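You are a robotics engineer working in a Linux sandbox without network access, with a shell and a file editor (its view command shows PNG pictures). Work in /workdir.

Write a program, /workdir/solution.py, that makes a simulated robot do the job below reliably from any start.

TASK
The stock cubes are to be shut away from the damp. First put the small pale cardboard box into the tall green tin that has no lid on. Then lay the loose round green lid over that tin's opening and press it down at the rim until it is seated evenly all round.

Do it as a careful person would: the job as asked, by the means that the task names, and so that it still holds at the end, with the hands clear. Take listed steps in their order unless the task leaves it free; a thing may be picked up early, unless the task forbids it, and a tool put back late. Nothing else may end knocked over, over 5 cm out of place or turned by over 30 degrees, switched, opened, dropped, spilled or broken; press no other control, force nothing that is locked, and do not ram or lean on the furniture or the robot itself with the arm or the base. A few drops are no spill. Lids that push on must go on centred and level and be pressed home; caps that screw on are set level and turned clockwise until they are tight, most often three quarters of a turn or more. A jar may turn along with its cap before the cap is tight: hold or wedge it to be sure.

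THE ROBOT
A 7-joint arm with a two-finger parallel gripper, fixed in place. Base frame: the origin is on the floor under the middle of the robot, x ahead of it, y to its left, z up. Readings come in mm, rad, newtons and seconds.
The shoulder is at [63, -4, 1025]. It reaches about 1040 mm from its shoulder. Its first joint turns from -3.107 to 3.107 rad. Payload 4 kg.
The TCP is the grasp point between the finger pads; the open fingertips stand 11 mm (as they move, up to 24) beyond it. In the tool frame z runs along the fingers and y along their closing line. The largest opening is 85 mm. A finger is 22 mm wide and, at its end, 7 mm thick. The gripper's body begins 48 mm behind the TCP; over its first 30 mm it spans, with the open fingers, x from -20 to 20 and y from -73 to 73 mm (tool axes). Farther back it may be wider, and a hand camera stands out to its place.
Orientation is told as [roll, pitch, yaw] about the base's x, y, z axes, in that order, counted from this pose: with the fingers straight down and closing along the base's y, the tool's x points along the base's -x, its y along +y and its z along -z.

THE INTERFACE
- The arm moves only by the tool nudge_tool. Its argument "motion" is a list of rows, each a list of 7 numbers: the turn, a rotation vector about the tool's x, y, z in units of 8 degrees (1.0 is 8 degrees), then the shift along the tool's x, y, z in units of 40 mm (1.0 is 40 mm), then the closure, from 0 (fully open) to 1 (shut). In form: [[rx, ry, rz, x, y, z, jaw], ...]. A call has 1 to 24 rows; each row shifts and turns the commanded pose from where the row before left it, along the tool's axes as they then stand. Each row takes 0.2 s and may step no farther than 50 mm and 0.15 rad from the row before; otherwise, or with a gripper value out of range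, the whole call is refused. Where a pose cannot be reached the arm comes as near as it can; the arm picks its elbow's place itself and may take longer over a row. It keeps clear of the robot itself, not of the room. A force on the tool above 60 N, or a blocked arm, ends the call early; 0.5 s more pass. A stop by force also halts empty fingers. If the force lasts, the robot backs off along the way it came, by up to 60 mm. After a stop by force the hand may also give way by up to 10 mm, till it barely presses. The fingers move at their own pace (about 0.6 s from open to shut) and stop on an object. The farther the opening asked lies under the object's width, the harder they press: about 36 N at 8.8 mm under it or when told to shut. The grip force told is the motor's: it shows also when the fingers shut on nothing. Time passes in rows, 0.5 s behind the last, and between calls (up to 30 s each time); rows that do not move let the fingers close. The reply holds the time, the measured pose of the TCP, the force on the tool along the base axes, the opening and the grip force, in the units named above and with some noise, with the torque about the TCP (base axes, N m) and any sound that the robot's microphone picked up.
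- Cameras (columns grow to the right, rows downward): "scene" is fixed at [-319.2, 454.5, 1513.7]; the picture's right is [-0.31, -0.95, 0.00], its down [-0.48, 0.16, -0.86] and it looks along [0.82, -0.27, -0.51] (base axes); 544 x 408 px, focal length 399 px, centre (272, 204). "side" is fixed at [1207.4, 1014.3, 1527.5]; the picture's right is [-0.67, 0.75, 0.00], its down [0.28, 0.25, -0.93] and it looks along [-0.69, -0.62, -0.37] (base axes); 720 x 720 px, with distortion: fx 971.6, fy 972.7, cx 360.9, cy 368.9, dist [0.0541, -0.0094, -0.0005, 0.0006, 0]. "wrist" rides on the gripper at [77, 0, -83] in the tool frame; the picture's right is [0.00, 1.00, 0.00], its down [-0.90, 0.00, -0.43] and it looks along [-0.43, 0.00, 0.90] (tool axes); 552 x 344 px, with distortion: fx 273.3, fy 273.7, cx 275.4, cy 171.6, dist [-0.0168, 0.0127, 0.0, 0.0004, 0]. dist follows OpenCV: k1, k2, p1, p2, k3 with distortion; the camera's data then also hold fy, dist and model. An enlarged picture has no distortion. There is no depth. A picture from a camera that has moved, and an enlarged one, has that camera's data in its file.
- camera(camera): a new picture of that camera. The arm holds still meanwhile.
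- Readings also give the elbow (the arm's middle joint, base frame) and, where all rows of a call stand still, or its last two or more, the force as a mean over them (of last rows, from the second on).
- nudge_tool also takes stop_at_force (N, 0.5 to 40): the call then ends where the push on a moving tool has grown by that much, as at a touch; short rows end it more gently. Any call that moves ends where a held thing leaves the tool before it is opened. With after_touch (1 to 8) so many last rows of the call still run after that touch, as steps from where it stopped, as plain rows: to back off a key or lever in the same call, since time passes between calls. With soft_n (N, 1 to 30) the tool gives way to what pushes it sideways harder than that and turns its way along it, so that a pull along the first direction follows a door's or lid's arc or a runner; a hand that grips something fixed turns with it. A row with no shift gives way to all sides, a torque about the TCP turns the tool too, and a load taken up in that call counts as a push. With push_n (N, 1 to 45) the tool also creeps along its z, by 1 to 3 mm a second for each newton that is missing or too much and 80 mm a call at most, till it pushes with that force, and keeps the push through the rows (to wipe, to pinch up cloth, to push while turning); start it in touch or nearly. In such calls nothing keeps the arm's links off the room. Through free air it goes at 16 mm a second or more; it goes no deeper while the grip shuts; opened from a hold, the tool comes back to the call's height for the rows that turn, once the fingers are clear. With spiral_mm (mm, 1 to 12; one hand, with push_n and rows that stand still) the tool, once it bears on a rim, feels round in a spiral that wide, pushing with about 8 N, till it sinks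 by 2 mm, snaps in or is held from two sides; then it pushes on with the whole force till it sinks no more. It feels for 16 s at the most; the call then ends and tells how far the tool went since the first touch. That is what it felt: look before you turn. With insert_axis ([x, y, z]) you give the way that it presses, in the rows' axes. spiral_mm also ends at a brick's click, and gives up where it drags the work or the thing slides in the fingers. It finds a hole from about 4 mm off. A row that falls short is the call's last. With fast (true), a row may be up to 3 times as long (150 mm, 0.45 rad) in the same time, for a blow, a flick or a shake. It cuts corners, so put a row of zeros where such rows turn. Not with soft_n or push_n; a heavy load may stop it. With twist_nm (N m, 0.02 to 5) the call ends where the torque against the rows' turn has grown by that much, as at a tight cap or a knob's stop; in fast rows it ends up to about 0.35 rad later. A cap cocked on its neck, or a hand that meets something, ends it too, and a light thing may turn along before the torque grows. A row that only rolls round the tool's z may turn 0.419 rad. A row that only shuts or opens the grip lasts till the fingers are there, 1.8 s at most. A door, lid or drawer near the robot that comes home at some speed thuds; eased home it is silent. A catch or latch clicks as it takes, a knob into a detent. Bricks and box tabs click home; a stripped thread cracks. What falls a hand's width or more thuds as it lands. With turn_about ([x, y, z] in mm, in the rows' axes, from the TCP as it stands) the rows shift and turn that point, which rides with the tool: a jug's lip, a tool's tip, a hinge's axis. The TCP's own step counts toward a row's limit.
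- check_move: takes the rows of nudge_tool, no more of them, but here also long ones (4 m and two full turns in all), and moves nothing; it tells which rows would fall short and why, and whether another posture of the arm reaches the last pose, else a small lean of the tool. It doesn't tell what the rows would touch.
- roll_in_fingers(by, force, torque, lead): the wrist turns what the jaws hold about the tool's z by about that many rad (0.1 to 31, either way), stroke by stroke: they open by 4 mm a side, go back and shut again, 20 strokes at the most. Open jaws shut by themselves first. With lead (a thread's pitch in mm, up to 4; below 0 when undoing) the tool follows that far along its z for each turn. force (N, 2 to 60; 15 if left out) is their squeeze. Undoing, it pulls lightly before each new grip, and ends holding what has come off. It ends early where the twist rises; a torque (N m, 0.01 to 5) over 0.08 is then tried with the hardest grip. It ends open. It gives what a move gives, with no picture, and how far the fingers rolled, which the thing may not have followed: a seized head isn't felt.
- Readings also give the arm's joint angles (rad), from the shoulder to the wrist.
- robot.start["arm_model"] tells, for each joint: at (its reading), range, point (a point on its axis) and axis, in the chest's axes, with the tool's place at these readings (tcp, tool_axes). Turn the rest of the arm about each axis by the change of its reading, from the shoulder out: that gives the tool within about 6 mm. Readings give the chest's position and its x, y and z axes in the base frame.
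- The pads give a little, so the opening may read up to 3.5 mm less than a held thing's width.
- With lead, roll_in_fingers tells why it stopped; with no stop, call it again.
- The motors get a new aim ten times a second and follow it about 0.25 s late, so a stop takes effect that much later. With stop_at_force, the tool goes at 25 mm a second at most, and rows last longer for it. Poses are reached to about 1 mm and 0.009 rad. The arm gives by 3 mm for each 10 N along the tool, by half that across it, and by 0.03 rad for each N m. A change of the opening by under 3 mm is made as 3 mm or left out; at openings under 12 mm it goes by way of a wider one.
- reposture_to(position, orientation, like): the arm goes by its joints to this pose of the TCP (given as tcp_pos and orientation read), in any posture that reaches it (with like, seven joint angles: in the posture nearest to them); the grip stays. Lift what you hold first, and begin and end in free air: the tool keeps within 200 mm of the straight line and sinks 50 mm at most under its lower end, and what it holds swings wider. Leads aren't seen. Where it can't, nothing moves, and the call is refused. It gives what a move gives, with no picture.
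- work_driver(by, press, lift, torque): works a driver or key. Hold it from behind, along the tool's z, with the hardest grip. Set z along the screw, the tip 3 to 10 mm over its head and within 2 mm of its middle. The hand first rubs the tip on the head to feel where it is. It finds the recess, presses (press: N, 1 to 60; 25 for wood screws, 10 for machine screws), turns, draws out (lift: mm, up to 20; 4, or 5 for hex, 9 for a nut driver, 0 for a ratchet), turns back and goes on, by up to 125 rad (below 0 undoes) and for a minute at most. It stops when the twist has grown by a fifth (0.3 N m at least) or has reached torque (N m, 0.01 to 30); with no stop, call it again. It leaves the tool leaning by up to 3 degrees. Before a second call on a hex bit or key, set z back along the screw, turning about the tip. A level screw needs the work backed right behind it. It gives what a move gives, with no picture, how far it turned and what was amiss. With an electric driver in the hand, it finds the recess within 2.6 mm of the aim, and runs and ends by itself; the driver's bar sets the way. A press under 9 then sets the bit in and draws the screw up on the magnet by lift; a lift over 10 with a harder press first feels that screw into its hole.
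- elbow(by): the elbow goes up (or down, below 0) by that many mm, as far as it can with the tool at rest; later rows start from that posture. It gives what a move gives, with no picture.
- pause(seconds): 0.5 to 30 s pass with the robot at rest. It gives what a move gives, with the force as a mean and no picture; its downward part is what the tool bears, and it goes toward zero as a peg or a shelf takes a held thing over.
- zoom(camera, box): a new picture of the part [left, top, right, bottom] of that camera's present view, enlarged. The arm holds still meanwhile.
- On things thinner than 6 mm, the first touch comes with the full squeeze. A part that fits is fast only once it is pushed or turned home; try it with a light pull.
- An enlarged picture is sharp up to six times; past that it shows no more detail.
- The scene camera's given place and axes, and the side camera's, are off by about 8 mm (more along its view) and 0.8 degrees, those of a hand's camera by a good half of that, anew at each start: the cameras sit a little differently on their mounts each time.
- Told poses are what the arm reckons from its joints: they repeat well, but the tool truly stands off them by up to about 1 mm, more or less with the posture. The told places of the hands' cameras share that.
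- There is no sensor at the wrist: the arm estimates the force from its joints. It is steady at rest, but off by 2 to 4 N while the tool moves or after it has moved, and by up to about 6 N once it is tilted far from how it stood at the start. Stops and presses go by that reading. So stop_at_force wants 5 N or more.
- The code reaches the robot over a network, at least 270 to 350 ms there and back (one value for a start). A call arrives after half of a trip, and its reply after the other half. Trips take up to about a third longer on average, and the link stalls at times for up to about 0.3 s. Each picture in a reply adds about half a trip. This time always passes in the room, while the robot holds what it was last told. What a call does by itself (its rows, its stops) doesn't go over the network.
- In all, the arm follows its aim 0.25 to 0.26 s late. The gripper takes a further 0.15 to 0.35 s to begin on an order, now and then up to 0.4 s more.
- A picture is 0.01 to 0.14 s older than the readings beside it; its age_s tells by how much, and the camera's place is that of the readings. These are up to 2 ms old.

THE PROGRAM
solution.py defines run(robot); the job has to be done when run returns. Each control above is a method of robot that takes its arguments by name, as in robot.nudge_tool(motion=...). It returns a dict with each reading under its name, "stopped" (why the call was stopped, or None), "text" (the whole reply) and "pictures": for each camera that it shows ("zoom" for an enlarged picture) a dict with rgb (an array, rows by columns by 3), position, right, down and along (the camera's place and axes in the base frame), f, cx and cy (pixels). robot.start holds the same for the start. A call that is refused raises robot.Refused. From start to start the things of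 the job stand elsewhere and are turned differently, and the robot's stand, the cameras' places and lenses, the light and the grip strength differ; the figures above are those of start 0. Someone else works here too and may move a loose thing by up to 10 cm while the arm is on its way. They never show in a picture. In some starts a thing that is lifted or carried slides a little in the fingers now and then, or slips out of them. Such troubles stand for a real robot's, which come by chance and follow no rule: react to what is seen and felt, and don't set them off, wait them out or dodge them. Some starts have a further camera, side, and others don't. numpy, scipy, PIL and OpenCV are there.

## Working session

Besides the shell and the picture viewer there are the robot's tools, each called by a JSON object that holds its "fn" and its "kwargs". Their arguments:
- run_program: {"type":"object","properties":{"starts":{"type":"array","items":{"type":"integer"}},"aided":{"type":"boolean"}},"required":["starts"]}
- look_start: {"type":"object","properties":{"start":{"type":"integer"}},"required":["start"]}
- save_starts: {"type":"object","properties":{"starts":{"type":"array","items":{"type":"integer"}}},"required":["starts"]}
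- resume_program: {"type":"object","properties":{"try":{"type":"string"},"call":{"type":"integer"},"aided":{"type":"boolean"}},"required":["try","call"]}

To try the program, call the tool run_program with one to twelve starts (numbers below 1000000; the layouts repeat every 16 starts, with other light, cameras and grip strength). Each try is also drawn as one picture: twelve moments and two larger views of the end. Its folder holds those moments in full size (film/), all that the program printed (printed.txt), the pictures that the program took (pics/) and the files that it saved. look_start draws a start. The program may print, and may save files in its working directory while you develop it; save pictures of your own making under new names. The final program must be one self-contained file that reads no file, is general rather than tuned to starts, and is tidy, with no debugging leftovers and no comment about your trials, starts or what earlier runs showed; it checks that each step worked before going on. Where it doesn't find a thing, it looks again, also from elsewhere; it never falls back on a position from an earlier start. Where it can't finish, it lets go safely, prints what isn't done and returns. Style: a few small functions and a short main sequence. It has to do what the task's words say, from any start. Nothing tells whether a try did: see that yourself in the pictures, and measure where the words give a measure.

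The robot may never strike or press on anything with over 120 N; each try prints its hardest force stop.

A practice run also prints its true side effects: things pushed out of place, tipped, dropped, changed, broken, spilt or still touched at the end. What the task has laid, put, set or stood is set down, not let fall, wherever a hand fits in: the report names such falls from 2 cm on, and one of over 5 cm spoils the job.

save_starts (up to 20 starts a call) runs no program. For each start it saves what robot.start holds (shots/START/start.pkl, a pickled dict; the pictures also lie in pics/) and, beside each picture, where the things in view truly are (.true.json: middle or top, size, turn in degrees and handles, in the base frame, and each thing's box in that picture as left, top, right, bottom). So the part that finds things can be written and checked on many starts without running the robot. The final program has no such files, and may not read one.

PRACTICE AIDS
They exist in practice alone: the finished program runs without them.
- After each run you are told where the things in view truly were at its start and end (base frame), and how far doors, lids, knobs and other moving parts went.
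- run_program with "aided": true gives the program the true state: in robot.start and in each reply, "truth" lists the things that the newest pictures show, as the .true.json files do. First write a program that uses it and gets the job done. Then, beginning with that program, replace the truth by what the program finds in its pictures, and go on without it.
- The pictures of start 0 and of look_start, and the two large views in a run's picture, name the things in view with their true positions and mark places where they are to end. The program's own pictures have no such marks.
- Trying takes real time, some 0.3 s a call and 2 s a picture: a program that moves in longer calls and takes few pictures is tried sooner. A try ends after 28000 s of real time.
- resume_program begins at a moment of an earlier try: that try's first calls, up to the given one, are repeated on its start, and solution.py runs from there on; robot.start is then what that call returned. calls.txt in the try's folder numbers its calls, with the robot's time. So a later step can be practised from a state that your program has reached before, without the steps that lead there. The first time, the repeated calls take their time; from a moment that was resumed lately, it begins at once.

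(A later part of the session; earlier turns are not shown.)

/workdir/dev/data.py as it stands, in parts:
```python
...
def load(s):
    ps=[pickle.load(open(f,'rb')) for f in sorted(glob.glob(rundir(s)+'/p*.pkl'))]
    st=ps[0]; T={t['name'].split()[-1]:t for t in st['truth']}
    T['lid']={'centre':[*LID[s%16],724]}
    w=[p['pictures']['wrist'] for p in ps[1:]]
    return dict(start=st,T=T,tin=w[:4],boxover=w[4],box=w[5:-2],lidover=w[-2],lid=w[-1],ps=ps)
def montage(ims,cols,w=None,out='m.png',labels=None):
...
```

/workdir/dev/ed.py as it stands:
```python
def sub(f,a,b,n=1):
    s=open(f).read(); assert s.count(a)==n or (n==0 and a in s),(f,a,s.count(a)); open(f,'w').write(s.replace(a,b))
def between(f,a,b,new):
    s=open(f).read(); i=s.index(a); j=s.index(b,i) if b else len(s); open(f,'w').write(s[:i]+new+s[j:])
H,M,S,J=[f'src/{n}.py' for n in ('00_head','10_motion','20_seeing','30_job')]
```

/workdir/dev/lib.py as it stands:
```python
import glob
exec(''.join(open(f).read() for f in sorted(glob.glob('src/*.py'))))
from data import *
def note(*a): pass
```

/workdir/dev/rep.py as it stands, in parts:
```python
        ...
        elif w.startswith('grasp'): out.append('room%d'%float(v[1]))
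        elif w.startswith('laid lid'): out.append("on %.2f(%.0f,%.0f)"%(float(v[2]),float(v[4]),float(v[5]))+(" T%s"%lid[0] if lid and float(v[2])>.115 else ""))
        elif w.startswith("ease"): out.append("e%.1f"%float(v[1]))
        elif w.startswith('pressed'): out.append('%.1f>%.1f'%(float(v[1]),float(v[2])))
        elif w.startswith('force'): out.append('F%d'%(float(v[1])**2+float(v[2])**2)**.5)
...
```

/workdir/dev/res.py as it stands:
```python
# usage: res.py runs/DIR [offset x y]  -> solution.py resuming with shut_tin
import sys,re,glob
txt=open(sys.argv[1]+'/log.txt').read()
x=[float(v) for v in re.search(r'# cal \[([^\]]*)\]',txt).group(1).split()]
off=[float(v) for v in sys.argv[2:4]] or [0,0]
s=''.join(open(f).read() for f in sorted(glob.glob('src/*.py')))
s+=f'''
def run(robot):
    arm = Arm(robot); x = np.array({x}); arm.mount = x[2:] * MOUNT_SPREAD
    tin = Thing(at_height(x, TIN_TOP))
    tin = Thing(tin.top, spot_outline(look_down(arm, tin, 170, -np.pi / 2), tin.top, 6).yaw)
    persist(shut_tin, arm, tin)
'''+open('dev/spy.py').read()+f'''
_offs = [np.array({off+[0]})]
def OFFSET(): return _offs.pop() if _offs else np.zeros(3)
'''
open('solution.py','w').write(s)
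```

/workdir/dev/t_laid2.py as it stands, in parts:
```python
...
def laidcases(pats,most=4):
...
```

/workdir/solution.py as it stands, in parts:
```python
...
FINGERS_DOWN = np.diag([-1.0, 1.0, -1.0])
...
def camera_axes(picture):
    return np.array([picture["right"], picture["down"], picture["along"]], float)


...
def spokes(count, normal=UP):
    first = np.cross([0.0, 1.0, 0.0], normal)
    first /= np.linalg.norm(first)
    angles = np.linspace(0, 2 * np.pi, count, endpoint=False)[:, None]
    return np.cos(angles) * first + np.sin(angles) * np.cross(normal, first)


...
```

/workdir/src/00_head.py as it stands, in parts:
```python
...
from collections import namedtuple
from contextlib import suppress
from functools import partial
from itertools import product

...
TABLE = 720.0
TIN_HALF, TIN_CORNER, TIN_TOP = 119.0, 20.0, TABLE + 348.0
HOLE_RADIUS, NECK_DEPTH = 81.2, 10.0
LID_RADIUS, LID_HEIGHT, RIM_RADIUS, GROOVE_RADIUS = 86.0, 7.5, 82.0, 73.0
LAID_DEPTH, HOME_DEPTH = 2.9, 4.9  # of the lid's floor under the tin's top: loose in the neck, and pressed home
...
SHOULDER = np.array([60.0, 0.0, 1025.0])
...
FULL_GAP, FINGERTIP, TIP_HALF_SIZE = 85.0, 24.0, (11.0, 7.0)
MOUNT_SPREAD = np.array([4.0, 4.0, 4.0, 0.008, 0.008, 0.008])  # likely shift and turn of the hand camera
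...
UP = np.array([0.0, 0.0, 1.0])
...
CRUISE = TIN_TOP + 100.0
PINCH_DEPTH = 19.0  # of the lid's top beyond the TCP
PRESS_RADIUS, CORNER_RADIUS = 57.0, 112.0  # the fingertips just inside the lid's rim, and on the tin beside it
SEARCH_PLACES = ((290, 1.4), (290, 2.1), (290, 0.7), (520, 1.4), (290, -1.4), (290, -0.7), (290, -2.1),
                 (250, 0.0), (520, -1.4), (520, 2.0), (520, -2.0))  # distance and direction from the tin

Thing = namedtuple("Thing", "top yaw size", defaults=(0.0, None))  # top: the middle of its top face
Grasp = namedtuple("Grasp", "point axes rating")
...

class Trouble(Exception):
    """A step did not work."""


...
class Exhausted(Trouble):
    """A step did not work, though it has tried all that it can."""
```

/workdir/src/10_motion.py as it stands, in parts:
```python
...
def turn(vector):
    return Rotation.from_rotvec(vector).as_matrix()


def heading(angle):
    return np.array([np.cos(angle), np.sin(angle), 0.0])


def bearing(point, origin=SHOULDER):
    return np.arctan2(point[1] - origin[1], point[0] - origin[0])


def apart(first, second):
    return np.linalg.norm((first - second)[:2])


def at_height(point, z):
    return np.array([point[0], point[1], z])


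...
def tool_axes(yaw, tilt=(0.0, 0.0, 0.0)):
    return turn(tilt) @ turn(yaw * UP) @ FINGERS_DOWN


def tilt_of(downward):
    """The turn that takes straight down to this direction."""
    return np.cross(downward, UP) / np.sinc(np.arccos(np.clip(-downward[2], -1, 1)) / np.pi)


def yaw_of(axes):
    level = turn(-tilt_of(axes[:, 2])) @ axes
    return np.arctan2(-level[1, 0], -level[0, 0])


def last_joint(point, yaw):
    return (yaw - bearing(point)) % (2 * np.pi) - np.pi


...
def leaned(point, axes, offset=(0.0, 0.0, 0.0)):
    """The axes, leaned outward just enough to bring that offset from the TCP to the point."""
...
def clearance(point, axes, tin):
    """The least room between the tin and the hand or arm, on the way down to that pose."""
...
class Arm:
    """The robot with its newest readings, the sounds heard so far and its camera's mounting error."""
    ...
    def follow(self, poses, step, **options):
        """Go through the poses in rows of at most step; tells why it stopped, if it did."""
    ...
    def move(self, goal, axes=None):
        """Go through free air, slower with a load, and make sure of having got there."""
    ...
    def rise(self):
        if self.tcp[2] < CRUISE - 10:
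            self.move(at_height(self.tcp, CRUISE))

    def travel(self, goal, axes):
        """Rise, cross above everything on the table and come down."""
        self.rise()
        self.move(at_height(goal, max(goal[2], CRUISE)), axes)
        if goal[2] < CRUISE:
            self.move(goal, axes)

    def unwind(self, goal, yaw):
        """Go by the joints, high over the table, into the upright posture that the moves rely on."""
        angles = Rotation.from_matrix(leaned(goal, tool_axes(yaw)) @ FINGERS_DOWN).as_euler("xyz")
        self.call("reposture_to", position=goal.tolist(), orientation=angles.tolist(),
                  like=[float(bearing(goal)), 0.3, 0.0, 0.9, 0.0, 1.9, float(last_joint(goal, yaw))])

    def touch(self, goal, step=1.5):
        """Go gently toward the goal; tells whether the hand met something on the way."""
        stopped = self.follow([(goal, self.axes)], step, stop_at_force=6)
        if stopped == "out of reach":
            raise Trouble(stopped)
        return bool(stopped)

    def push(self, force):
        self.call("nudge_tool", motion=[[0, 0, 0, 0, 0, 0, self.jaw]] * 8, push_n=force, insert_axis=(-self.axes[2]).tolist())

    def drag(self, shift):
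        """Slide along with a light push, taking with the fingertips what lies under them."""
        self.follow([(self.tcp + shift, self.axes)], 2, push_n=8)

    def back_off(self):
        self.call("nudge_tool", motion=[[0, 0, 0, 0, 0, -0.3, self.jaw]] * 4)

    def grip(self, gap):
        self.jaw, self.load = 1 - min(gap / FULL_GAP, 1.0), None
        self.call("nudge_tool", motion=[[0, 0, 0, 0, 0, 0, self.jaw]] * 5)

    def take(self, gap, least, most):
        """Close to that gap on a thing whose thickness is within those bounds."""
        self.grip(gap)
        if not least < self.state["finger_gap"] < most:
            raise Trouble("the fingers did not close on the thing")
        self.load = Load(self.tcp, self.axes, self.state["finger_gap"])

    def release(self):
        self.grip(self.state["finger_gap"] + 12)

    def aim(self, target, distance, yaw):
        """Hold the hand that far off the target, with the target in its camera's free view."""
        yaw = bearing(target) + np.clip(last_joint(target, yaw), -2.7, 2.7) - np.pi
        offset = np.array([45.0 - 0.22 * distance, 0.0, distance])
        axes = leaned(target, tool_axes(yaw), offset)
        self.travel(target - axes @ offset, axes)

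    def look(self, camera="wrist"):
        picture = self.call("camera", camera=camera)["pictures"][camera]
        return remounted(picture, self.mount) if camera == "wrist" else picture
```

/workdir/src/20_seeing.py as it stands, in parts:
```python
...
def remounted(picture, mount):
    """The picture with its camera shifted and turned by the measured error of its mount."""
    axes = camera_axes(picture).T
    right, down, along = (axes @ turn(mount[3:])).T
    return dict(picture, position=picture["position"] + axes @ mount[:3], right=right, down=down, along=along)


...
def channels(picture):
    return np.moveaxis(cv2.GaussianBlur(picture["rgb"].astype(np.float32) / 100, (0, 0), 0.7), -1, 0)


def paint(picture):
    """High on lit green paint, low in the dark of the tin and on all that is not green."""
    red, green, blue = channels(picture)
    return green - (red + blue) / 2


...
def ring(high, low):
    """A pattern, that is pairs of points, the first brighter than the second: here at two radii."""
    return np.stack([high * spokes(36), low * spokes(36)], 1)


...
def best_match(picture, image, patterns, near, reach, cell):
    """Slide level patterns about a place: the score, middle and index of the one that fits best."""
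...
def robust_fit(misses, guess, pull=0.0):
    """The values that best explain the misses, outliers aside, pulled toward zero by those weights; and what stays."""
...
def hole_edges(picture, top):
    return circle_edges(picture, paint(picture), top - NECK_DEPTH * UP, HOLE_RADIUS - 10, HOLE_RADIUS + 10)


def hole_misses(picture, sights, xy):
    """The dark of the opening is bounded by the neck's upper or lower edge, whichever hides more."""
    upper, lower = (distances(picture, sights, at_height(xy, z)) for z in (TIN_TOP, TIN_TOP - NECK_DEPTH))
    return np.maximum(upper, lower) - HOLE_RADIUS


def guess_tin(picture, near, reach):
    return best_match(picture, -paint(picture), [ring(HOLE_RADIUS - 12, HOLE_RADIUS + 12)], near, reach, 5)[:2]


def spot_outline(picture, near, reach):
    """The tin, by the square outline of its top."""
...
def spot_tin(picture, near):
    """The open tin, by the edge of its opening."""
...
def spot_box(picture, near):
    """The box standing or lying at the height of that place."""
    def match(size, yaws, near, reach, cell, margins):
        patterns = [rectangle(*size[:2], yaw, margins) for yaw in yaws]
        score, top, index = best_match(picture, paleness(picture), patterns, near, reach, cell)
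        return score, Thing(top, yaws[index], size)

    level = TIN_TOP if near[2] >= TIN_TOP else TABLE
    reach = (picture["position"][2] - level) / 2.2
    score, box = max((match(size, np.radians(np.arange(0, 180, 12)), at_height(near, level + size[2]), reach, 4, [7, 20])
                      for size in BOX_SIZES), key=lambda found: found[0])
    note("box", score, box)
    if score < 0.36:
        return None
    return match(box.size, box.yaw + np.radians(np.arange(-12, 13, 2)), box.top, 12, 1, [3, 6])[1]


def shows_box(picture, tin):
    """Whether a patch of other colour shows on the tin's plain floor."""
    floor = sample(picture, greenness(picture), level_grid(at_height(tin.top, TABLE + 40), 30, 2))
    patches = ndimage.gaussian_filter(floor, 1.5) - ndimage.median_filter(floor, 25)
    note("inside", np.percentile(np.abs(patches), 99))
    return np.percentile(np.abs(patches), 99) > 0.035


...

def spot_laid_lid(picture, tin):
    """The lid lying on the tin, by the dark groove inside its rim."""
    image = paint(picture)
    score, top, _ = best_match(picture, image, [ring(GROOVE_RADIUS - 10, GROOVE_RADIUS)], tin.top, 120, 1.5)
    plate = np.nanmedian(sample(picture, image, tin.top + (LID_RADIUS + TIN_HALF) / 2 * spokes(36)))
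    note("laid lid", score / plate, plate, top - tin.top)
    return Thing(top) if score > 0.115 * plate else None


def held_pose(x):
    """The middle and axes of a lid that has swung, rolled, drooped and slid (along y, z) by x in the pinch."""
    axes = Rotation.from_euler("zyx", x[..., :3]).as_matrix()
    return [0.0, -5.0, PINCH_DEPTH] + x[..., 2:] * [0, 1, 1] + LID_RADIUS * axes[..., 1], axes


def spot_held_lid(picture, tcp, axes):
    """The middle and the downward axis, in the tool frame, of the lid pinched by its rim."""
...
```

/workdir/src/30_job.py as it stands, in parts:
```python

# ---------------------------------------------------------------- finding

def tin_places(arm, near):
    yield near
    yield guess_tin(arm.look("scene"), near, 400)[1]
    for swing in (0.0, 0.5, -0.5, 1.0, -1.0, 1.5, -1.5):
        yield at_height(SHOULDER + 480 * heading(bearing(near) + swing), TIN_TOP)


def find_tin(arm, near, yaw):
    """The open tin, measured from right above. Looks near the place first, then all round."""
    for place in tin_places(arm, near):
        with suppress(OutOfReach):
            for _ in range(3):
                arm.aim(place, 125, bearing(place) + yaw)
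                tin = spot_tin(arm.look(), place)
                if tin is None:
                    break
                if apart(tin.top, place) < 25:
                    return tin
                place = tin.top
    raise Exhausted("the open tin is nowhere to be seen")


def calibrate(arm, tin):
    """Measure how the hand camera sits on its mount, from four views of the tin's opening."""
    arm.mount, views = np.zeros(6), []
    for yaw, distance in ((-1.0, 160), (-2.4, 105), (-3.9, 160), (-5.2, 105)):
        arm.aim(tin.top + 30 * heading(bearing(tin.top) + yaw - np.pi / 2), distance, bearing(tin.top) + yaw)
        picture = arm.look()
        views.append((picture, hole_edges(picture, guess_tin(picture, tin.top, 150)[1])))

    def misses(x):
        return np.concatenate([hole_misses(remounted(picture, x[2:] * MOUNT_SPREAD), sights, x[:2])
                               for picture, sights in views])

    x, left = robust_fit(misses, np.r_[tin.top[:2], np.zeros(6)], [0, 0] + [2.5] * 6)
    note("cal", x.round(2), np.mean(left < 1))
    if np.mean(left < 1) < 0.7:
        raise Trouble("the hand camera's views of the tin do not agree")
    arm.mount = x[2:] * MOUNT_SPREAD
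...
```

```bash
cd /workdir && for d in 048_start26 052_start36 041_start18 033_start16; do echo == $d; grep -v camera runs/$d/calls.txt | grep -o "push_n[^,]*" | sort | uniq -c | tr '\n' ' '; head -c 300 runs/$d/calls.txt | tail -n +2 | head -1; grep -B14 "heard.*snap" runs/$d/log.txt | sed -E "s/'insert_axis'[^]]*\]//; s/J \[[^]]*\]//; s/^([0-9]+) [0-9.]+ [a-z_\/]*\/([a-z_]+\/[a-z_]+) /\1 \2 /; s/gap [0-9. ]*//" | cut -c1-170 | grep -v "move nudge" | head -14; done; ls -d runs/05*
```

```text
== 048_start26
2 3.4 s nudge_tool
13 feel/touch nudge {'motion': 17, 'stop_at_force': 6} [316.0, 275.7, 1091.7] [-0.007, -0.003, -1.588] F [2.8, -1.2, 0.9] stopped in row 13: the force on the tool changed
17 feel/touch nudge {'motion': 18, 'stop_at_force': 6} [425.9, 162.0, 1091.6] [0.0, 0.002, 3.124] F [0.8, 0.4, -1.1] stopped in row 14: the force on the tool changed by a
21 feel/touch nudge {'motion': 18, 'stop_at_force': 6} [539.5, 272.1, 1091.5] [-0.003, 0.0, -1.587] F [2.6, 0.8, -1.2] stopped in row 14: the force on the tool changed by
   # plate [-0.4  -0.38 -0.42 -0.52]
25 feel/touch nudge {'motion': 18, 'stop_at_force': 6} [429.2, 335.3, 1088.8] [0.002, 0.002, 3.126] F [1.8, 0.4, 1.3] stopped in row 18: the force on the tool changed by 
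== 052_start36
2 4.3 s nudge_tool
1 199.3  nudge {'motion': 4, 'push_n': 38, 'turn_about': [0, 0, 24.0], } [480.3, 291.3, 1086.2] [-0.083, 0.016, 3.133] F [-3.1, -2.5, 36.9] 
   # rock 0 -0.72  [-3.1, -2.5, 36.9]
2 200.9  nudge {'motion': 4, 'push_n': 38, 'turn_about': [0, 0, 24.0], } [480.1, 289.7, 1086.0] [-0.159, 0.012, 3.131] F [-3.8, -3.3, 38.2] 
   # rock 1 -1.19  [-3.8, -3.3, 38.2]
3 202.6  nudge {'motion': 4, 'push_n': 38, 'turn_about': [0, 0, 24.0], } [480.1, 287.9, 1085.9] [-0.229, 0.016, 3.131] F [-4.2, -1.4, 38.4] 
   # rock 2 -1.49  [-4.2, -1.4, 38.4]
4 204.2 back_off nudge {'motion': 4} [480.0, 277.9, 1107.7] [-0.208, -0.002, 3.13] F [0.3, -1.0, -1.0] 
   # off 
6 209.4 touch nudge {'motion': 17, 'stop_at_force': 6} [479.0, 292.6, 1088.4] [-0.014, 0.012, 3.131] F [-0.2, 0.0, 1.1] stopped in row 16: the force on the tool changed b
7 211.8 push nudge {'motion': 8, 'push_n': 6, } [479.2, 292.6, 1088.1] [-0.016, 0.014, 3.129] F [-0.3, 0.2, 5.6] 
   # after 1.59 
8 213.4 back_off nudge {'motion': 4} [478.6, 292.2, 1132.7] [-0.014, 0.012, 3.129] F [1.1, -0.4, -1.6] ['heard: snap']
== 041_start18
2 6.2 s nudge_tool
24 feel/touch nudge {'motion': 17, 'stop_at_force': 6} [391.7, 382.6, 1088.2] [-0.004, -0.002, -0.712] F [-2.5, 1.5, 2.7] stopped in row 15: the force on the tool changed
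25 press_home/push nudge {'motion': 8, 'push_n': 20} [391.9, 382.6, 1086.8] [0.009, -0.005, -0.712] F [-3.7, 0.3, 19.4] 
26 press_home/push nudge {'motion': 8, 'push_n': 38} [391.8, 382.5, 1086.4] [0.021, -0.005, -0.716] F [-4.8, -2.3, 37.6] 
27 217.4 seat_lid/press_home nudge {'motion': 4} [392.6, 382.9, 1110.9] [-0.005, 0.003, -0.717] F [-2.0, -0.1, 0.3] 
   # force [-4.8, -2.3, 37.6]
   # pressed -3.14 -5.09
28 work_in/grip nudge {'motion': 5} [392.5, 382.8, 1110.9] [-0.005, 0.003, -0.717] F [-2.0, -0.1, 0.5] 
32 feel/touch nudge {'motion': 18, 'stop_at_force': 6} [452.0, 381.9, 1088.3] [0.0, 0.0, -0.799] F [0.0, 0.8, 0.8] stopped in row 17: the force on the tool changed by as 
   # middle -3.7
33 work_in/push nudge {'motion': 8, 'push_n': 20, 'spiral_mm': 5} [449.6, 388.4, 1088.4] [0.009, -0.002, -0.796] F [-2.9, 0.2, 2.2] stopped in row 8: it sank and bears ag
== 033_start16
2 4.5 s nudge_tool
2 146.3 feel/touch nudge {'motion': 19, 'stop_at_force': 6} [480.2, 329.9, 1092.5] [0.004, -0.002, -0.909] F [0.1, -1.6, 1.5] stopped in row 15: the force on the tool cha
   # 0.5
3 163.8  nudge {'motion': 4, 'push_n': 20, 'spiral_mm': 5} [483.3, 335.0, 1090.3] [0.003, 0.019, -0.901] F [-3.3, -1.3, 8.7] 
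4 165.2 back_off nudge {'motion': 3} [485.3, 333.2, 1121.5] [0.002, 0.019, -0.902] F [0.4, -1.5, 1.2] ['heard: snap']
runs/050_start26
runs/051_start32
runs/051_start33
runs/051_start34
runs/051_start35
runs/051_start36
runs/051_start37
runs/051_start38
runs/051_start39
runs/052_start36
runs/053_start38
runs/054_start39
runs/055_start37
runs/056_start38
runs/057_start39
runs/058_start37
runs/059_start38
```

```bash
cd /workdir && cat > dev/t_laid3.py <<'E'
import sys; sys.path.insert(0,'dev')
from t_laid2 import *
def grooves(p,k,mix):
    r,g,b=channels(p); v={'g':g,'gb':g-b/2,'gr':g-r/2}[mix]
    return np.log((ndimage.grey_closing(v,size=k)+0.1)/(v+0.1))
C=list(laidcases(sys.argv[1:],4))
print(len(C))
for mix in ('g','gr'):
 for k in (11,):
  for a,b,c in ((74,64,81),(75,65,82),(73,63,81),(74,64,None)):
    off,on,tl=[],[],[]
    for f,p,top,lid in C:
        im=grooves(p,k,mix)
        score,t,_=best_match(p,im,[np.concatenate([ring(a,b)]+([ring(a,c)] if c else []))],top,120,1.5)
        if lid is None: off.append(score)
        elif lid['tilt']<5: on.append([score,*(t-lid['centre'])[:2]])
        else: tl.append([lid['tilt'],score,np.hypot(*(t-lid['centre'])[:2])])
    on=np.array(on); print(mix,k,a,b,c,'off max',np.max(off).round(3),'on min',on[:,0].min().round(3),'err sd',on[:,1:].std(0),np.abs(on[:,1:]).max(),[(int(x),round(y,2),int(z)) for x,y,z in tl])
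E
python dev/t_laid3.py 051 061 063 064 065 066 067 068 2>&1 | sed 's/np.float64//g'
```

```text
/workdir/dev/t_laid3.py:5: RuntimeWarning: invalid value encountered in log
  return np.log((ndimage.grey_closing(v,size=k)+0.1)/(v+0.1))
63
g 11 74 64 81 off max 0.047 on min 0.117 err sd [1.29 1.29] 4.0 [(47, -0.0, 5), (10, 0.26, 3), (10, 0.25, 2), (10, 0.24, 2), (10, 0.26, 3), (7, 0.21, 2), (9, 0.1, 1), (6, 0.18, 1), (6, 0.08, 4)]
g 11 75 65 82 off max 0.029 on min 0.152 err sd [1.17 1.29] 4.0 [(47, -0.0, 164), (10, 0.22, 3), (10, 0.22, 3), (10, 0.21, 3), (10, 0.22, 3), (7, 0.23, 2), (9, 0.16, 1), (6, 0.23, 1), (6, 0.13, 4)]
g 11 73 63 81 off max 0.041 on min 0.066 err sd [1.08 1.52] 2.5 [(47, 0.01, 6), (10, 0.27, 3), (10, 0.26, 3), (10, 0.26, 3), (10, 0.26, 3), (7, 0.14, 3), (9, 0.03, 2), (6, 0.12, 1), (6, 0.04, 10)]
g 11 74 64 None off max 0.039 on min 0.161 err sd [1.17 1.19] 4.0 [(47, 0.03, 5), (10, 0.25, 3), (10, 0.25, 2), (10, 0.24, 2), (10, 0.25, 3), (7, 0.21, 2), (9, 0.17, 1), (6, 0.2, 1), (6, 0.14, 5)]
gr 11 74 64 81 off max 0.032 on min 0.156 err sd [1.22 1.26] 4.0 [(47, 0.0, 5), (10, 0.23, 3), (10, 0.22, 3), (10, 0.22, 3), (10, 0.23, 3), (7, 0.23, 2), (9, 0.13, 1), (6, 0.21, 1), (6, 0.12, 4)]
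gr 11 75 65 82 off max 0.021 on min 0.19 err sd [1.15 1.29] 4.0 [(47, 0.0, 126), (10, 0.19, 3), (10, 0.19, 3), (10, 0.18, 3), (10, 0.19, 3), (7, 0.25, 2), (9, 0.18, 1), (6, 0.25, 1), (6, 0.16, 4)]
gr 11 73 63 81 off max 0.035 on min 0.092 err sd [1.08 1.31] 2.5 [(47, 0.01, 6), (10, 0.26, 3), (10, 0.25, 3), (10, 0.25, 3), (10, 0.26, 3), (7, 0.18, 3), (9, 0.06, 2), (6, 0.14, 1), (6, 0.05, 5)]
gr 11 74 64 None off max 0.034 on min 0.187 err sd [1.13 1.2 ] 4.0 [(47, 0.04, 5), (10, 0.22, 3), (10, 0.22, 2), (10, 0.21, 2), (10, 0.22, 3), (7, 0.24, 2), (9, 0.19, 1), (6, 0.23, 1), (6, 0.16, 5)]
```

```bash
cd /workdir && cat > dev/t_laid3.py <<'E'
import sys; sys.path.insert(0,'dev')
from t_laid2 import *
def grooves(p,k=11):
    g=channels(p)[1]+0.1
    return np.log(ndimage.grey_closing(g,size=k)/g)
C=[c for c in laidcases(sys.argv[1:],4) if c[3] and c[3]['tilt']<5]
print(len(C))
for name,z,pats in (('paint',0,[ring(63,73)]),('g',0,[ring(74,64)]),('g',0,[ring(r,r-10) for r in (73,74,75,76,77)]),('g',3,[ring(r,r-10) for r in (72,73,74,75,76,77)])):
    E=[]
    for f,p,top,lid in C:
        im=grooves(p) if name=='g' else paint(p)
        score,t,i=best_match(p,im,pats,top+z*UP,120 if len(pats)==1 else 80,1.0)
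        r=np.array(p['right']); e=(t-lid['centre'])*[1,1,0]
        E.append([score,i,e@r,e@np.cross(UP,r)])
    E=np.array(E); print(name,z,len(pats),'mean',E.mean(0),'sd',E.std(0),np.abs(E[:,2:]).max(0),E[:,0].min())
E
python dev/t_laid3.py 051 061 063 064 065 066 067 068 2>&1 | sed 's/np.float64//g'
```

```text
20
paint 0 1 mean [0.15 0.   0.21 0.26] sd [0.01 0.   1.06 0.88] [2.18 2.98] 0.12456244975328445
g 0 1 mean [0.23 0.   0.25 1.21] sd [0.04 0.   1.17 1.4 ] [2.79 4.38] 0.16804109513759613
g 0 5 mean [0.28 2.95 0.39 0.33] sd [0.03 0.59 1.19 1.04] [2.96 2.98] 0.24294662475585938
g 3 6 mean [ 0.28  3.   -0.01  1.13] sd [0.03 0.71 1.14 0.98] [2.2  3.78] 0.23992294073104858
```

```bash
cd /workdir && python - <<'E'
import sys; sys.path.insert(0,'dev')
from ed import *
sub(H,'from contextlib import suppress\n','from contextlib import suppress\nfrom dataclasses import dataclass\n')
between(H,'LID_RADIUS, LID_HEIGHT','BOX_SIZES','''LID_RADIUS, LID_HEIGHT, RIM_RADIUS, GROOVE_RADIUS = 86.0, 7.5, 82.0, 76.0
HOME_FLOOR, HOME_RIM = -4.9, 1.8  # heights of the seated lid's floor and rim over the tin's top
''')
between(H,'Thing = namedtuple','Grasp = ','')
sub(H,'''class Trouble(Exception):''','''@dataclass
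class Thing:
    top: np.ndarray  # the middle of its top face
    yaw: float = 0.0
    size: tuple = ()


class Trouble(Exception):''')
between(M,'    def drag(self','    def back_off','')
between(S,'def spot_laid_lid','def held_pose','''def spot_laid_lid(picture, near):
    """The lid lying on the tin, by the thin dark groove inside its rim."""
    green = channels(picture)[1] + 0.1
    score, top, _ = best_match(picture, np.log(ndimage.grey_closing(green, size=11) / green),
                               [ring(GROOVE_RADIUS, GROOVE_RADIUS - 10)], at_height(near, TIN_TOP), 120, 1.5)
    note("laid lid", score, 0, top - near)
    return Thing(top + (LID_HEIGHT - 2) * UP) if score > 0.08 else None


''')
open(J,'w').write('''
# ---------------------------------------------------------------- finding

def tin_places(arm, near):
    yield near
    yield guess_tin(arm.look("scene"), near, 400)[1]
    for swing in (0.0, 0.5, -0.5, 1.0, -1.0, 1.5, -1.5):
        yield at_height(SHOULDER + 480 * heading(bearing(near) + swing), TIN_TOP)


def locate(arm, tin, yaw):
    """Measure the open tin anew from right above. Looks where it last stood, then all round."""
    for place in tin_places(arm, tin.top):
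        with suppress(OutOfReach):
            for _ in range(3):
                arm.aim(place, 125, bearing(place) + yaw)
                seen = spot_tin(arm.look(), place)
                if seen is None:
                    break
                if apart(seen.top, place) < 25:
                    tin.top, tin.yaw = seen.top, seen.yaw
                    return
                place = seen.top
    raise Exhausted("the open tin is nowhere to be seen")


def calibrate(arm, tin):
    """Measure how the hand camera sits on its mount, from four views of the tin's opening."""
    views = []
    for yaw, distance in ((-1.0, 160), (-2.4, 105), (-3.9, 160), (-5.2, 105)):
        arm.aim(tin.top + 30 * heading(bearing(tin.top) + yaw - np.pi / 2), distance, bearing(tin.top) + yaw)
        picture = arm.look()
        views.append((picture, hole_edges(picture, guess_tin(picture, tin.top, 150)[1])))

    def misses(x):
        return np.concatenate([hole_misses(remounted(picture, x[2:] * MOUNT_SPREAD), sights, x[:2])
                               for picture, sights in views])

    x, left = robust_fit(misses, np.r_[tin.top[:2], np.zeros(6)], [0, 0] + [2.5] * 6)
    note("cal", x.round(2), np.mean(left < 1))
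    if np.mean(left < 1) < 0.7:
        raise Trouble("the hand camera's views of the tin do not agree")
    tin.top, arm.mount = at_height(x, TIN_TOP), x[2:] * MOUNT_SPREAD


def survey(arm, tin):
    guesses = [guess_tin(picture, at_height(SHOULDER, TIN_TOP), 800) for picture in arm.robot.start["pictures"].values()]
    tin.top = max(guesses, key=lambda guess: guess[0])[1]
    arm.unwind(at_height(SHOULDER + 420 * heading(bearing(tin.top)), CRUISE + 60), bearing(tin.top) - 1.0)
    locate(arm, tin, -1.0)
    calibrate(arm, tin)


def look_down(arm, tin, distance, yaw):
    arm.grip(FULL_GAP)
    arm.aim(tin.top, distance, bearing(tin.top) + yaw)
    return arm.look()


def search(arm, spot, tin, side):
    """Look down all round the tin, from the given side on, and at its top, until the thing shows."""
    around = [at_height(tin.top + radius * heading(bearing(tin.top) + side * angle), TABLE)
              for radius, angle in SEARCH_PLACES]
    for place in around + [tin.top]:
        with suppress(OutOfReach):
            arm.aim(place, CRUISE + 52 - place[2], bearing(tin.top, place))
            thing = spot(arm.look(), place)
            if thing is not None:
                return thing
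    return None


def rated(grasps, tin):
    """The grasps that the arm can make, each with a rating for its ease and its room to the tin."""
    for point, axes, awkward in grasps:
        with suppress(OutOfReach):
            axes = leaned(point, axes)
            room = clearance(point, axes, tin)
            if room > 4 and abs(last_joint(point, yaw_of(axes))) < 2.8:
                yield Grasp(point, axes, min(room, 30) + min(room, 60) / 20 - awkward - 40 * abs(axes[2, 1]))


def close_in(arm, thing, spot, grasps, tin):
    """Hover over the best grasp until a last look confirms the thing's place; gives both."""
    for _ in range(4):
        best = max(rated(grasps(thing), tin), key=lambda grasp: grasp.rating, default=None)
        if best is None:
            raise Trouble("the hand cannot get at it")
        note("grasp", clearance(best.point, best.axes, tin), best.rating, best.point, tilt_of(best.axes[:, 2]))
        arm.travel(best.point + 90 * UP, best.axes)
        before, thing = thing, spot(arm.look(), thing.top)
        if thing is None:
            break
        alike = [grasp for grasp in rated(grasps(thing), tin)
                 if apart(grasp.point, best.point) < 15 and np.trace(grasp.axes.T @ best.axes) > 2.85]
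        if alike and thing.size == before.size:
            return thing, max(alike, key=lambda grasp: np.trace(grasp.axes.T @ best.axes))
    raise Trouble("it is no longer where it was seen")


# ---------------------------------------------------------------- the box

def box_grasps(box):
    """Grips across the box from above, upright or leaning."""
    point = box.top - min(15, box.size[2] - 22) * UP
    for flip, pitch, roll in product((0, np.pi), (0, 0.25, -0.25, 0.5, -0.5), (0, 0.2, -0.2, 0.4, -0.4)):
        tilt = pitch * heading(box.yaw + np.pi / 2) + roll * heading(box.yaw)
        yield point, tool_axes(box.yaw + flip, tilt), 20 * abs(pitch) + 10 * abs(roll)


def take_box(arm, box, tin):
    box, (point, axes, _) = close_in(arm, box, spot_box, box_grasps, tin)
    width = box.size[1]
    arm.grip(width + 32)
    arm.move(point + 45 * UP, axes)
    if arm.touch(point, 4):
        arm.move(arm.tcp + 6 * UP)
    if arm.tcp[2] > point[2] + 20:
        raise Trouble("the fingers met something on the way down to the box")
    arm.take(width - 7, width - 4, width + 10)
    arm.rise()


def put_in(arm, tin):
    """Lower the box as deep as the hand fits through the neck and let go; tells if it was heard to land."""
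    locate(arm, tin, 2.0)
    axes = tool_axes(bearing(tin.top) + 2.0)
    arm.move(at_height(tin.top, CRUISE), axes)
    arm.move(tin.top + 80 * UP, axes)
    if arm.touch(tin.top - 70 * UP, 5) and arm.tcp[2] > TIN_TOP:
        raise Trouble("the box met the tin on the way in")
    arm.sounds = ""
    arm.release()
    arm.rise()
    return "thud" in arm.sounds


def stow_box(arm, tin):
    arm.grip(FULL_GAP)
    box, landed = search(arm, spot_box, tin, -1), False
    if box is not None:
        take_box(arm, box, tin)
        landed = put_in(arm, tin)
    if not (shows_box(look_down(arm, tin, 100, 2.0), tin) or landed):
        raise Exhausted("the box is nowhere to be seen")


# ---------------------------------------------------------------- the lid

def lid_grasps(toward, lid):
    """Pinches of the rim, with the lid lying along the tool's y, best in that direction from the fingers."""
    for swing in np.arange(-2.8, 3.0, 0.4):
        inward = toward + swing
        yield lid.top - RIM_RADIUS * heading(inward) + PINCH_DEPTH * UP, tool_axes(inward - np.pi / 2), 5 * abs(swing)


def take_lid(arm, lid, tin):
    """Pinch the rim on the side away from the tin's middle, and lift the lid clear."""
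    toward, spot = bearing(tin.top, lid.top), spot_laid_lid if lid.top[2] > TIN_TOP else spot_lid
    arm.grip(FULL_GAP)
    _, (point, axes, _) = close_in(arm, lid, spot, partial(lid_grasps, toward), tin)
    arm.grip(28)
    arm.move(point + 20 * UP, axes)
    if arm.touch(point) and arm.tcp[2] > point[2] + 2:
        raise Trouble("the fingers did not come down astride the lid's rim")
    arm.take(0, 5, 13)
    arm.move(arm.tcp + 25 * UP)
    arm.move(at_height(arm.tcp - 25 * heading(toward), CRUISE))


def put_on(arm, tin):
    """Bring the held lid level over the opening and set it down there."""
    arm.move(at_height(tin.top - LID_RADIUS * arm.axes[:, 1], CRUISE), tool_axes(yaw_of(arm.axes)))
    locate(arm, tin, -np.pi / 2)
    middle, normal = spot_held_lid(arm.look(), arm.tcp, arm.axes)
    axes = tool_axes(bearing(tin.top) - np.pi / 2)
    axes = turn(-tilt_of(axes @ normal)) @ axes
    point = tin.top - axes @ middle + OFFSET()
    arm.move(point + 40 * UP, axes)
    arm.move(point + 18 * UP, axes)
    touched = arm.touch(point - 2 * UP)
    note("laid", touched, arm.tcp - point)
    arm.release()
    arm.move(arm.tcp + 30 * UP)


def lid_on(arm, tin):
    """The lid, if it lies on the tin; also notes where the tin stands, if it has moved."""
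    picture = look_down(arm, tin, 170, -np.pi / 2)
    outline = spot_outline(picture, tin.top, 110)
    if apart(outline.top, tin.top) > 5:
        tin.top, tin.yaw = outline.top, outline.yaw
    return spot_laid_lid(picture, tin.top)


def poise(arm, place, tin):
    """Hold the shut fingertips over a place, lying along the tin's neck; gives the TCP that puts them there."""
    yaw = min(bearing(place, tin.top) + np.array([-0.5, 0.5]) * np.pi, key=lambda yaw: abs(last_joint(place, yaw)))
    axes = leaned(place + 22 * UP, tool_axes(yaw), (0.0, 0.0, FINGERTIP))
    tcp = place - FINGERTIP * axes[:, 2]
    arm.move(at_height(arm.tcp, max(arm.tcp[2], tcp[2] + 25)))
    arm.move(tcp + 25 * UP, axes)
    arm.move(tcp + 16 * UP, axes)
    return tcp


def feel_top(arm, tin):
    """Touch the tin's top at its four corners; gives the true place on it for a radius and a direction."""
    corners, heights = tin.yaw + (np.arange(4) + 0.5) * np.pi / 2, []
    for corner in corners:
        if not arm.touch(poise(arm, tin.top + CORNER_RADIUS * heading(corner), tin) - 12 * UP):
            raise Trouble("the fingertips did not find the tin's top where it was seen")
        arm.push(6)
        heights.append(arm.tip_height)
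    note("plate", np.array(heights) - TIN_TOP)

    def on_top(radius, direction):
        slope = np.cos(direction - corners) @ heights / (2 * CORNER_RADIUS)
        return at_height(tin.top + radius * heading(direction), np.mean(heights) + radius * slope)

    return on_top


def rest_on(arm, home, tin):
    """Rest the fingertips lightly on the lid; gives how far it stands above its home there."""
    arm.follow([(poise(arm, home, tin) - 3.5 * UP, arm.axes)], 2)
    note("ease", arm.tip_height - home[2], arm.tcp[:2], arm.state["force"])
    if arm.tip_height < home[2] - 2.3:
        raise Trouble("the lid gives way under the fingertips")
    return arm.tip_height - home[2]


def press(arm, home):
    """Press firmly and ease off; gives how far the lid then stands above its home there."""
    for force in (20, 45, 5):
        arm.push(force)
        note("force", arm.state["force"]) if force == 45 else None
    proud = arm.tip_height - home[2]
    arm.back_off()
    note("pressed", 0, proud)
    return proud


def seat_lid(arm, lid, tin):
    """Press the lid in just inside its rim, then down all round the rim; False if it rides on the neck."""
    arm.grip(0)
    on_top, overhanging = feel_top(arm, tin), bearing(lid.top, tin.top)
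    floor = on_top(PRESS_RADIUS, overhanging) + HOME_FLOOR * UP
    if rest_on(arm, floor, tin) > 3:
        arm.back_off()
        return False
    press(arm, floor)
    prouds = []
    for direction in overhanging + np.array([2, 3, 0, 1]) * np.pi / 2:
        rim = on_top(RIM_RADIUS, direction) + HOME_RIM * UP
        rest_on(arm, rim, tin)
        prouds.append(press(arm, rim))
    if max(prouds) > 1.2:
        raise Exhausted("the lid's rim does not lie at its full depth all round")
    arm.rise()
    look_down(arm, tin, 170, -np.pi / 2)
    return True


def shut_tin(arm, tin):
    """Lay the lid on, anew if it misses the neck, and seat it."""
    for _ in range(5):
        lid = lid_on(arm, tin)
        if lid is not None and apart(lid.top, tin.top) < 6 and seat_lid(arm, lid, tin):
            return
        lid = lid or search(arm, spot_lid, tin, 1)
        if lid is None:
            raise Exhausted("the lid is nowhere to be seen")
        take_lid(arm, lid, tin)
        put_on(arm, tin)
    raise Exhausted("the lid would not come to lie in the tin's neck")


# ---------------------------------------------------------------- the job

def let_go(arm):
    """Set any load down where it was taken, and lift the hand clear."""
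    with suppress(Trouble):
        if arm.load:
            point, axes, _ = arm.load
            arm.travel(point + 50 * UP, axes)
            arm.touch(point, 3)
    with suppress(Trouble):
        arm.release()
        arm.rise()


def persist(step, arm, tin):
    """Begin a step anew after each trouble, until it has worked or patience is at an end."""
    patience = 12
    while True:
        try:
            return step(arm, tin)
        except Trouble as trouble:
            note("TROUBLE", trouble)
            let_go(arm)
            patience -= 4 if isinstance(trouble, Exhausted) else 1
            if patience <= 0:
                raise


def run(robot):
    steps = {"find the tin": survey, "put the box into the tin": stow_box, "seat the lid on the tin": shut_tin}
    arm, tin = Arm(robot), Thing(None)
    for index, step in enumerate(steps.values()):
        try:
            persist(step, arm, tin)
        except Trouble as trouble:
            print(f"Not done: {', '.join(list(steps)[index:])} ({trouble}).")
            return
    print("The box is in the tin, and the lid is seated all round.")
''')
E
sed -i "s/out.append('%.1f>%.1f'%(float(v\[1\]),float(v\[2\])))/out.append('>%.1f'%float(v[2]))/; s/float(v\[2\])>.115/float(v[2])>.08/" dev/rep.py; python dev/res.py runs/061_start45 4 3
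```

```text
(no output)
```

{"fn": "resume_program", "kwargs": {"try": "061_start45", "call": 41, "aided": true}}

```text
start 45: the program ran to its end; ended at 373 s after 136 calls; force stops 0; side effects: none; picture: runs/073_start45/film.png
truly, at the start (base frame, mm): stock cube box middle [587.0, 24.0, 756.0], turned -62.0 degrees; stained cracker tin middle [507.0, 244.0, 894.0], turned -54.0 degrees
truly, at the end (base frame, mm): stained cracker tin middle [507.0, 244.0, 894.0], turned -54.0 degrees; stained tin lid middle [507.0, 244.0, 1066.0], turned -32.0 degrees
truly, parts that move: dial turns from 0 (shut) to 355 (open) degrees: 0 at the start, 0 to 0 on the way, 0 at the end
```

```bash
cd /workdir && python dev/rep.py 073 | cut -c1-1500; python dev/res.py runs/061_start41 10 5
```

```text
45: on 0.01(-3,9) l0.34 (66/120) room198 l0.38 (114/114) t0.11 (78/78) held 16.1 0.8 7.1 -0.3 0.6 22 50 laid 5.1 on 0.24(2,6) T[508 250 1069] room57 on 0.08(-2,0) | TROUBLE it is no longer where it was seen on 0.24(2,6) T[508 250 1069] room57 on 0.07(-2,0) | TROUBLE it is no longer where it was seen on 0.24(2,6) T[508 250 1069] room57 on 0.09(-2,0) T[508 250 1069] t0.1 (75/75) held 11.9 0.7 0.3 -0.9 -2. 31 50 laid 7.5 on 0.26(0,-2) T[507 244 1068] plate -0.5 -0.8 -0.5 -0.7 e1.6 F6 {snap@100} >0.0 e1.0 F2 >1.0 e0.8 F6 >1.0 e1.0 F7 >1.0 e1.0 F5 >1.1 END [507 244 1066] 0
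```

{"fn": "resume_program", "kwargs": {"try": "061_start41", "call": 41, "aided": true}}

```text
start 41: the program crashed; ended at 308 s after 112 calls; force stops 0; side effects: none; picture: runs/074_start41/film.png
truly, at the start (base frame, mm): stock cube box middle [798.0, 116.0, 756.0], turned -28.0 degrees; stained cracker tin middle [566.0, 330.0, 895.0], turned -54.0 degrees
truly, at the end (base frame, mm): stained cracker tin middle [560.0, 328.0, 894.0], turned -53.0 degrees; stained tin lid middle [570.0, 334.0, 1070.0], turned -156.0 degrees
Traceback (most recent call last):
  File "solution.py", line 860, in _run
    return _main(spy)
  File "solution.py", line 829, in run
    persist(shut_tin, arm, tin)
    ~~~~~~~^^^^^^^^^^^^^^^^^^^^
  File "solution.py", line 805, in persist
    return step(arm, tin)
  File "solution.py", line 781, in shut_tin
    take_lid(arm, lid, tin)
    ~~~~~~~~^^^^^^^^^^^^^^^
  File "solution.py", line 668, in take_lid
    _, (point, axes, _) = close_in(arm, lid, spot, partial(lid_grasps, toward), tin)
                          ~~~~~~~~^^^^^^^^^^^^^^^^^^^^^^^^^^^^^^^^^^^^^^^^^^^^^^^^^^
  File "solution.py", line 605, in close_in
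    raise Trouble("it is no longer where it was seen")
<run_path>.Trouble: it is no longer where it was seen
```

```bash
cd /workdir && python dev/rep.py 074 | cut -c1-1500
```

```text
41: on 0.01(14,0) l0.33 (78/120) room175 l0.34 (113/113) t0.08 (63/64) held 8.5 0.2 4.7 1. -0.9 49 57 laid 2.2 on 0.23(6,6) T[570 334 1070] room56 on 0.03(2,-2) | TROUBLE it is no longer where it was seen on 0.23(6,6) T[570 334 1070] room56 on 0.04(-10,6) | TROUBLE it is no longer where it was seen on 0.24(6,6) T[570 334 1070] room56 on 0.04(-10,6) | TROUBLE it is no longer where it was seen OUTLINE 0.24 [-6. -2. 0.] on 0.24(12,9) T[570 334 1070] room55 on 0.05(-2,-4) | TROUBLE it is no longer where it was seen on 0.23(12,9) T[570 334 1070] room55 on 0.04(-2,-4) | TROUBLE it is no longer where it was seen on 0.24(12,9) T[570 334 1070] room55 on 0.03(-8,8) | TROUBLE it is no longer where it was seen on 0.23(14,9) T[570 334 1070] room57 on 0.06(-2,-3) | TROUBLE it is no longer where it was seen on 0.23(14,9) T[570 334 1070] room57 on 0.06(0,-2) | TROUBLE it is no longer where it was seen on 0.24(12,9) T[570 334 1070] room55 on 0.03(-2,-4) | TROUBLE it is no longer where it was seen on 0.24(14,9) T[570 334 1070] room57 on 0.07(0,-3) | TROUBLE it is no longer where it was seen on 0.23(12,9) T[570 334 1070] room55 on 0.04(-2,-4) | TROUBLE it is no longer where it was seen on 0.24(12,9) T[570 334 1070] room55 on 0.04(-2,-4) | TROUBLE it is no longer where it was seen END [570 334 1070] 6
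```

```bash
cd /workdir && cat > dev/held.py <<'E'
import sys; sys.path.insert(0,'dev')
from lib import *
import re
def mount_of(d):
    m=re.search(r'# cal \[([^\]]*)\]',open(d+'/log.txt').read())
    if m: return np.array(m.group(1).split(),float)[2:]*MOUNT_SPREAD
    m=re.search(r'x = np.array\((\[.*?\])\); arm.mount',open(d+'/solution.py').read())
    return np.array(eval(m.group(1)))[2:]*MOUNT_SPREAD if m else None
def cases(pats):
    for d in sorted(sum((glob.glob(f'runs/{p}_start*') for p in pats),[])):
        mount=mount_of(d)
        if mount is None: continue
        for f in sorted(glob.glob(d+'/p*.pkl')):
            l=pickle.load(open(f,'rb')); w=l.get('where','')
            t=[t for t in l.get('truth',[]) if t['name'].endswith('lid')]
            if 'put_on' in w and ('find_tin' in w or 'locate' in w) and t and 'wrist' in l['pictures']:
                axes=Rotation.from_euler('xyz',l['orientation']).as_matrix()@FINGERS_DOWN
                yield f,w,remounted(l['pictures']['wrist'],mount),np.array(l['tcp_pos']),axes,t[0]
def proj(p,P):
    v=(P-p['position'])@camera_axes(p).T; x,y=v[:,0]/v[:,2],v[:,1]/v[:,2]; r2=x*x+y*y; k=p['dist']; s=1+k[0]*r2+k[1]*r2*r2
    return np.c_[p['cx']+p['f']*x*s,p['cy']+p['fy']*y*s]
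if __name__=='__main__':
    import lib
    lib.note=lambda *a: print(*a,end=' ')
    np.set_printoptions(suppress=True,linewidth=200,precision=1)
    ims=[];E=[]
    for f,w,p,tcp,axes,t in cases(sys.argv[1:]):
        try: m,n=spot_held_lid(p,tcp,axes)
        except Trouble as e: print(f,e); continue
        E.append(m+3*n-axes.T@(np.array(t['centre'])-tcp)); print(f[5:],E[-1],'tilt',t['tilt'],np.degrees(np.arccos(-(axes@n)[2])).round(1))
        im=cv2.resize(p['rgb'],None,fx=2,fy=2)
        for q in proj(p,tcp+(m+85*spokes(90,n))@axes.T): cv2.circle(im,(int(2*q[0]+1),int(2*q[1]+1)),1,(255,0,0),-1)
        ims.append(im[:,400:])
    print(np.mean(E,0),np.std(E,0))
    montage(ims[:6],2)
E
python dev/held.py 073 074 063 066
```

```text
held [9.9 0.8 4.3] [-0.8 -1.3] 57 64 063_start45/p020.pkl [-0.1 -0.3 -0.7] tilt 9 8.9
held [11.5  0.2 -4.2] [-1.7  0.2] 27 53 066_start45/p037.pkl [-1.2 -1.9  6.9] tilt 5 10.3
held [11.9  2.7  5.3] [-0.7 -0.4] 59 73 073_start45/p021.pkl [-0.1  0.4  0.5] tilt 12 11.6
held [ 7.2 -1.7  0.8] [-0.4 -2.2] 52 62 073_start45/p057.pkl [ 0.4 -0.  -1. ] tilt 6 6.4
held [13.6  0.5  5.2] [ 1.2 -1.2] 31 54 074_start41/p021.pkl [-0.6 -0.8  7.3] tilt 1 4.9
[-0.3 -0.5  2.6] [0.5 0.8 3.7]
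```

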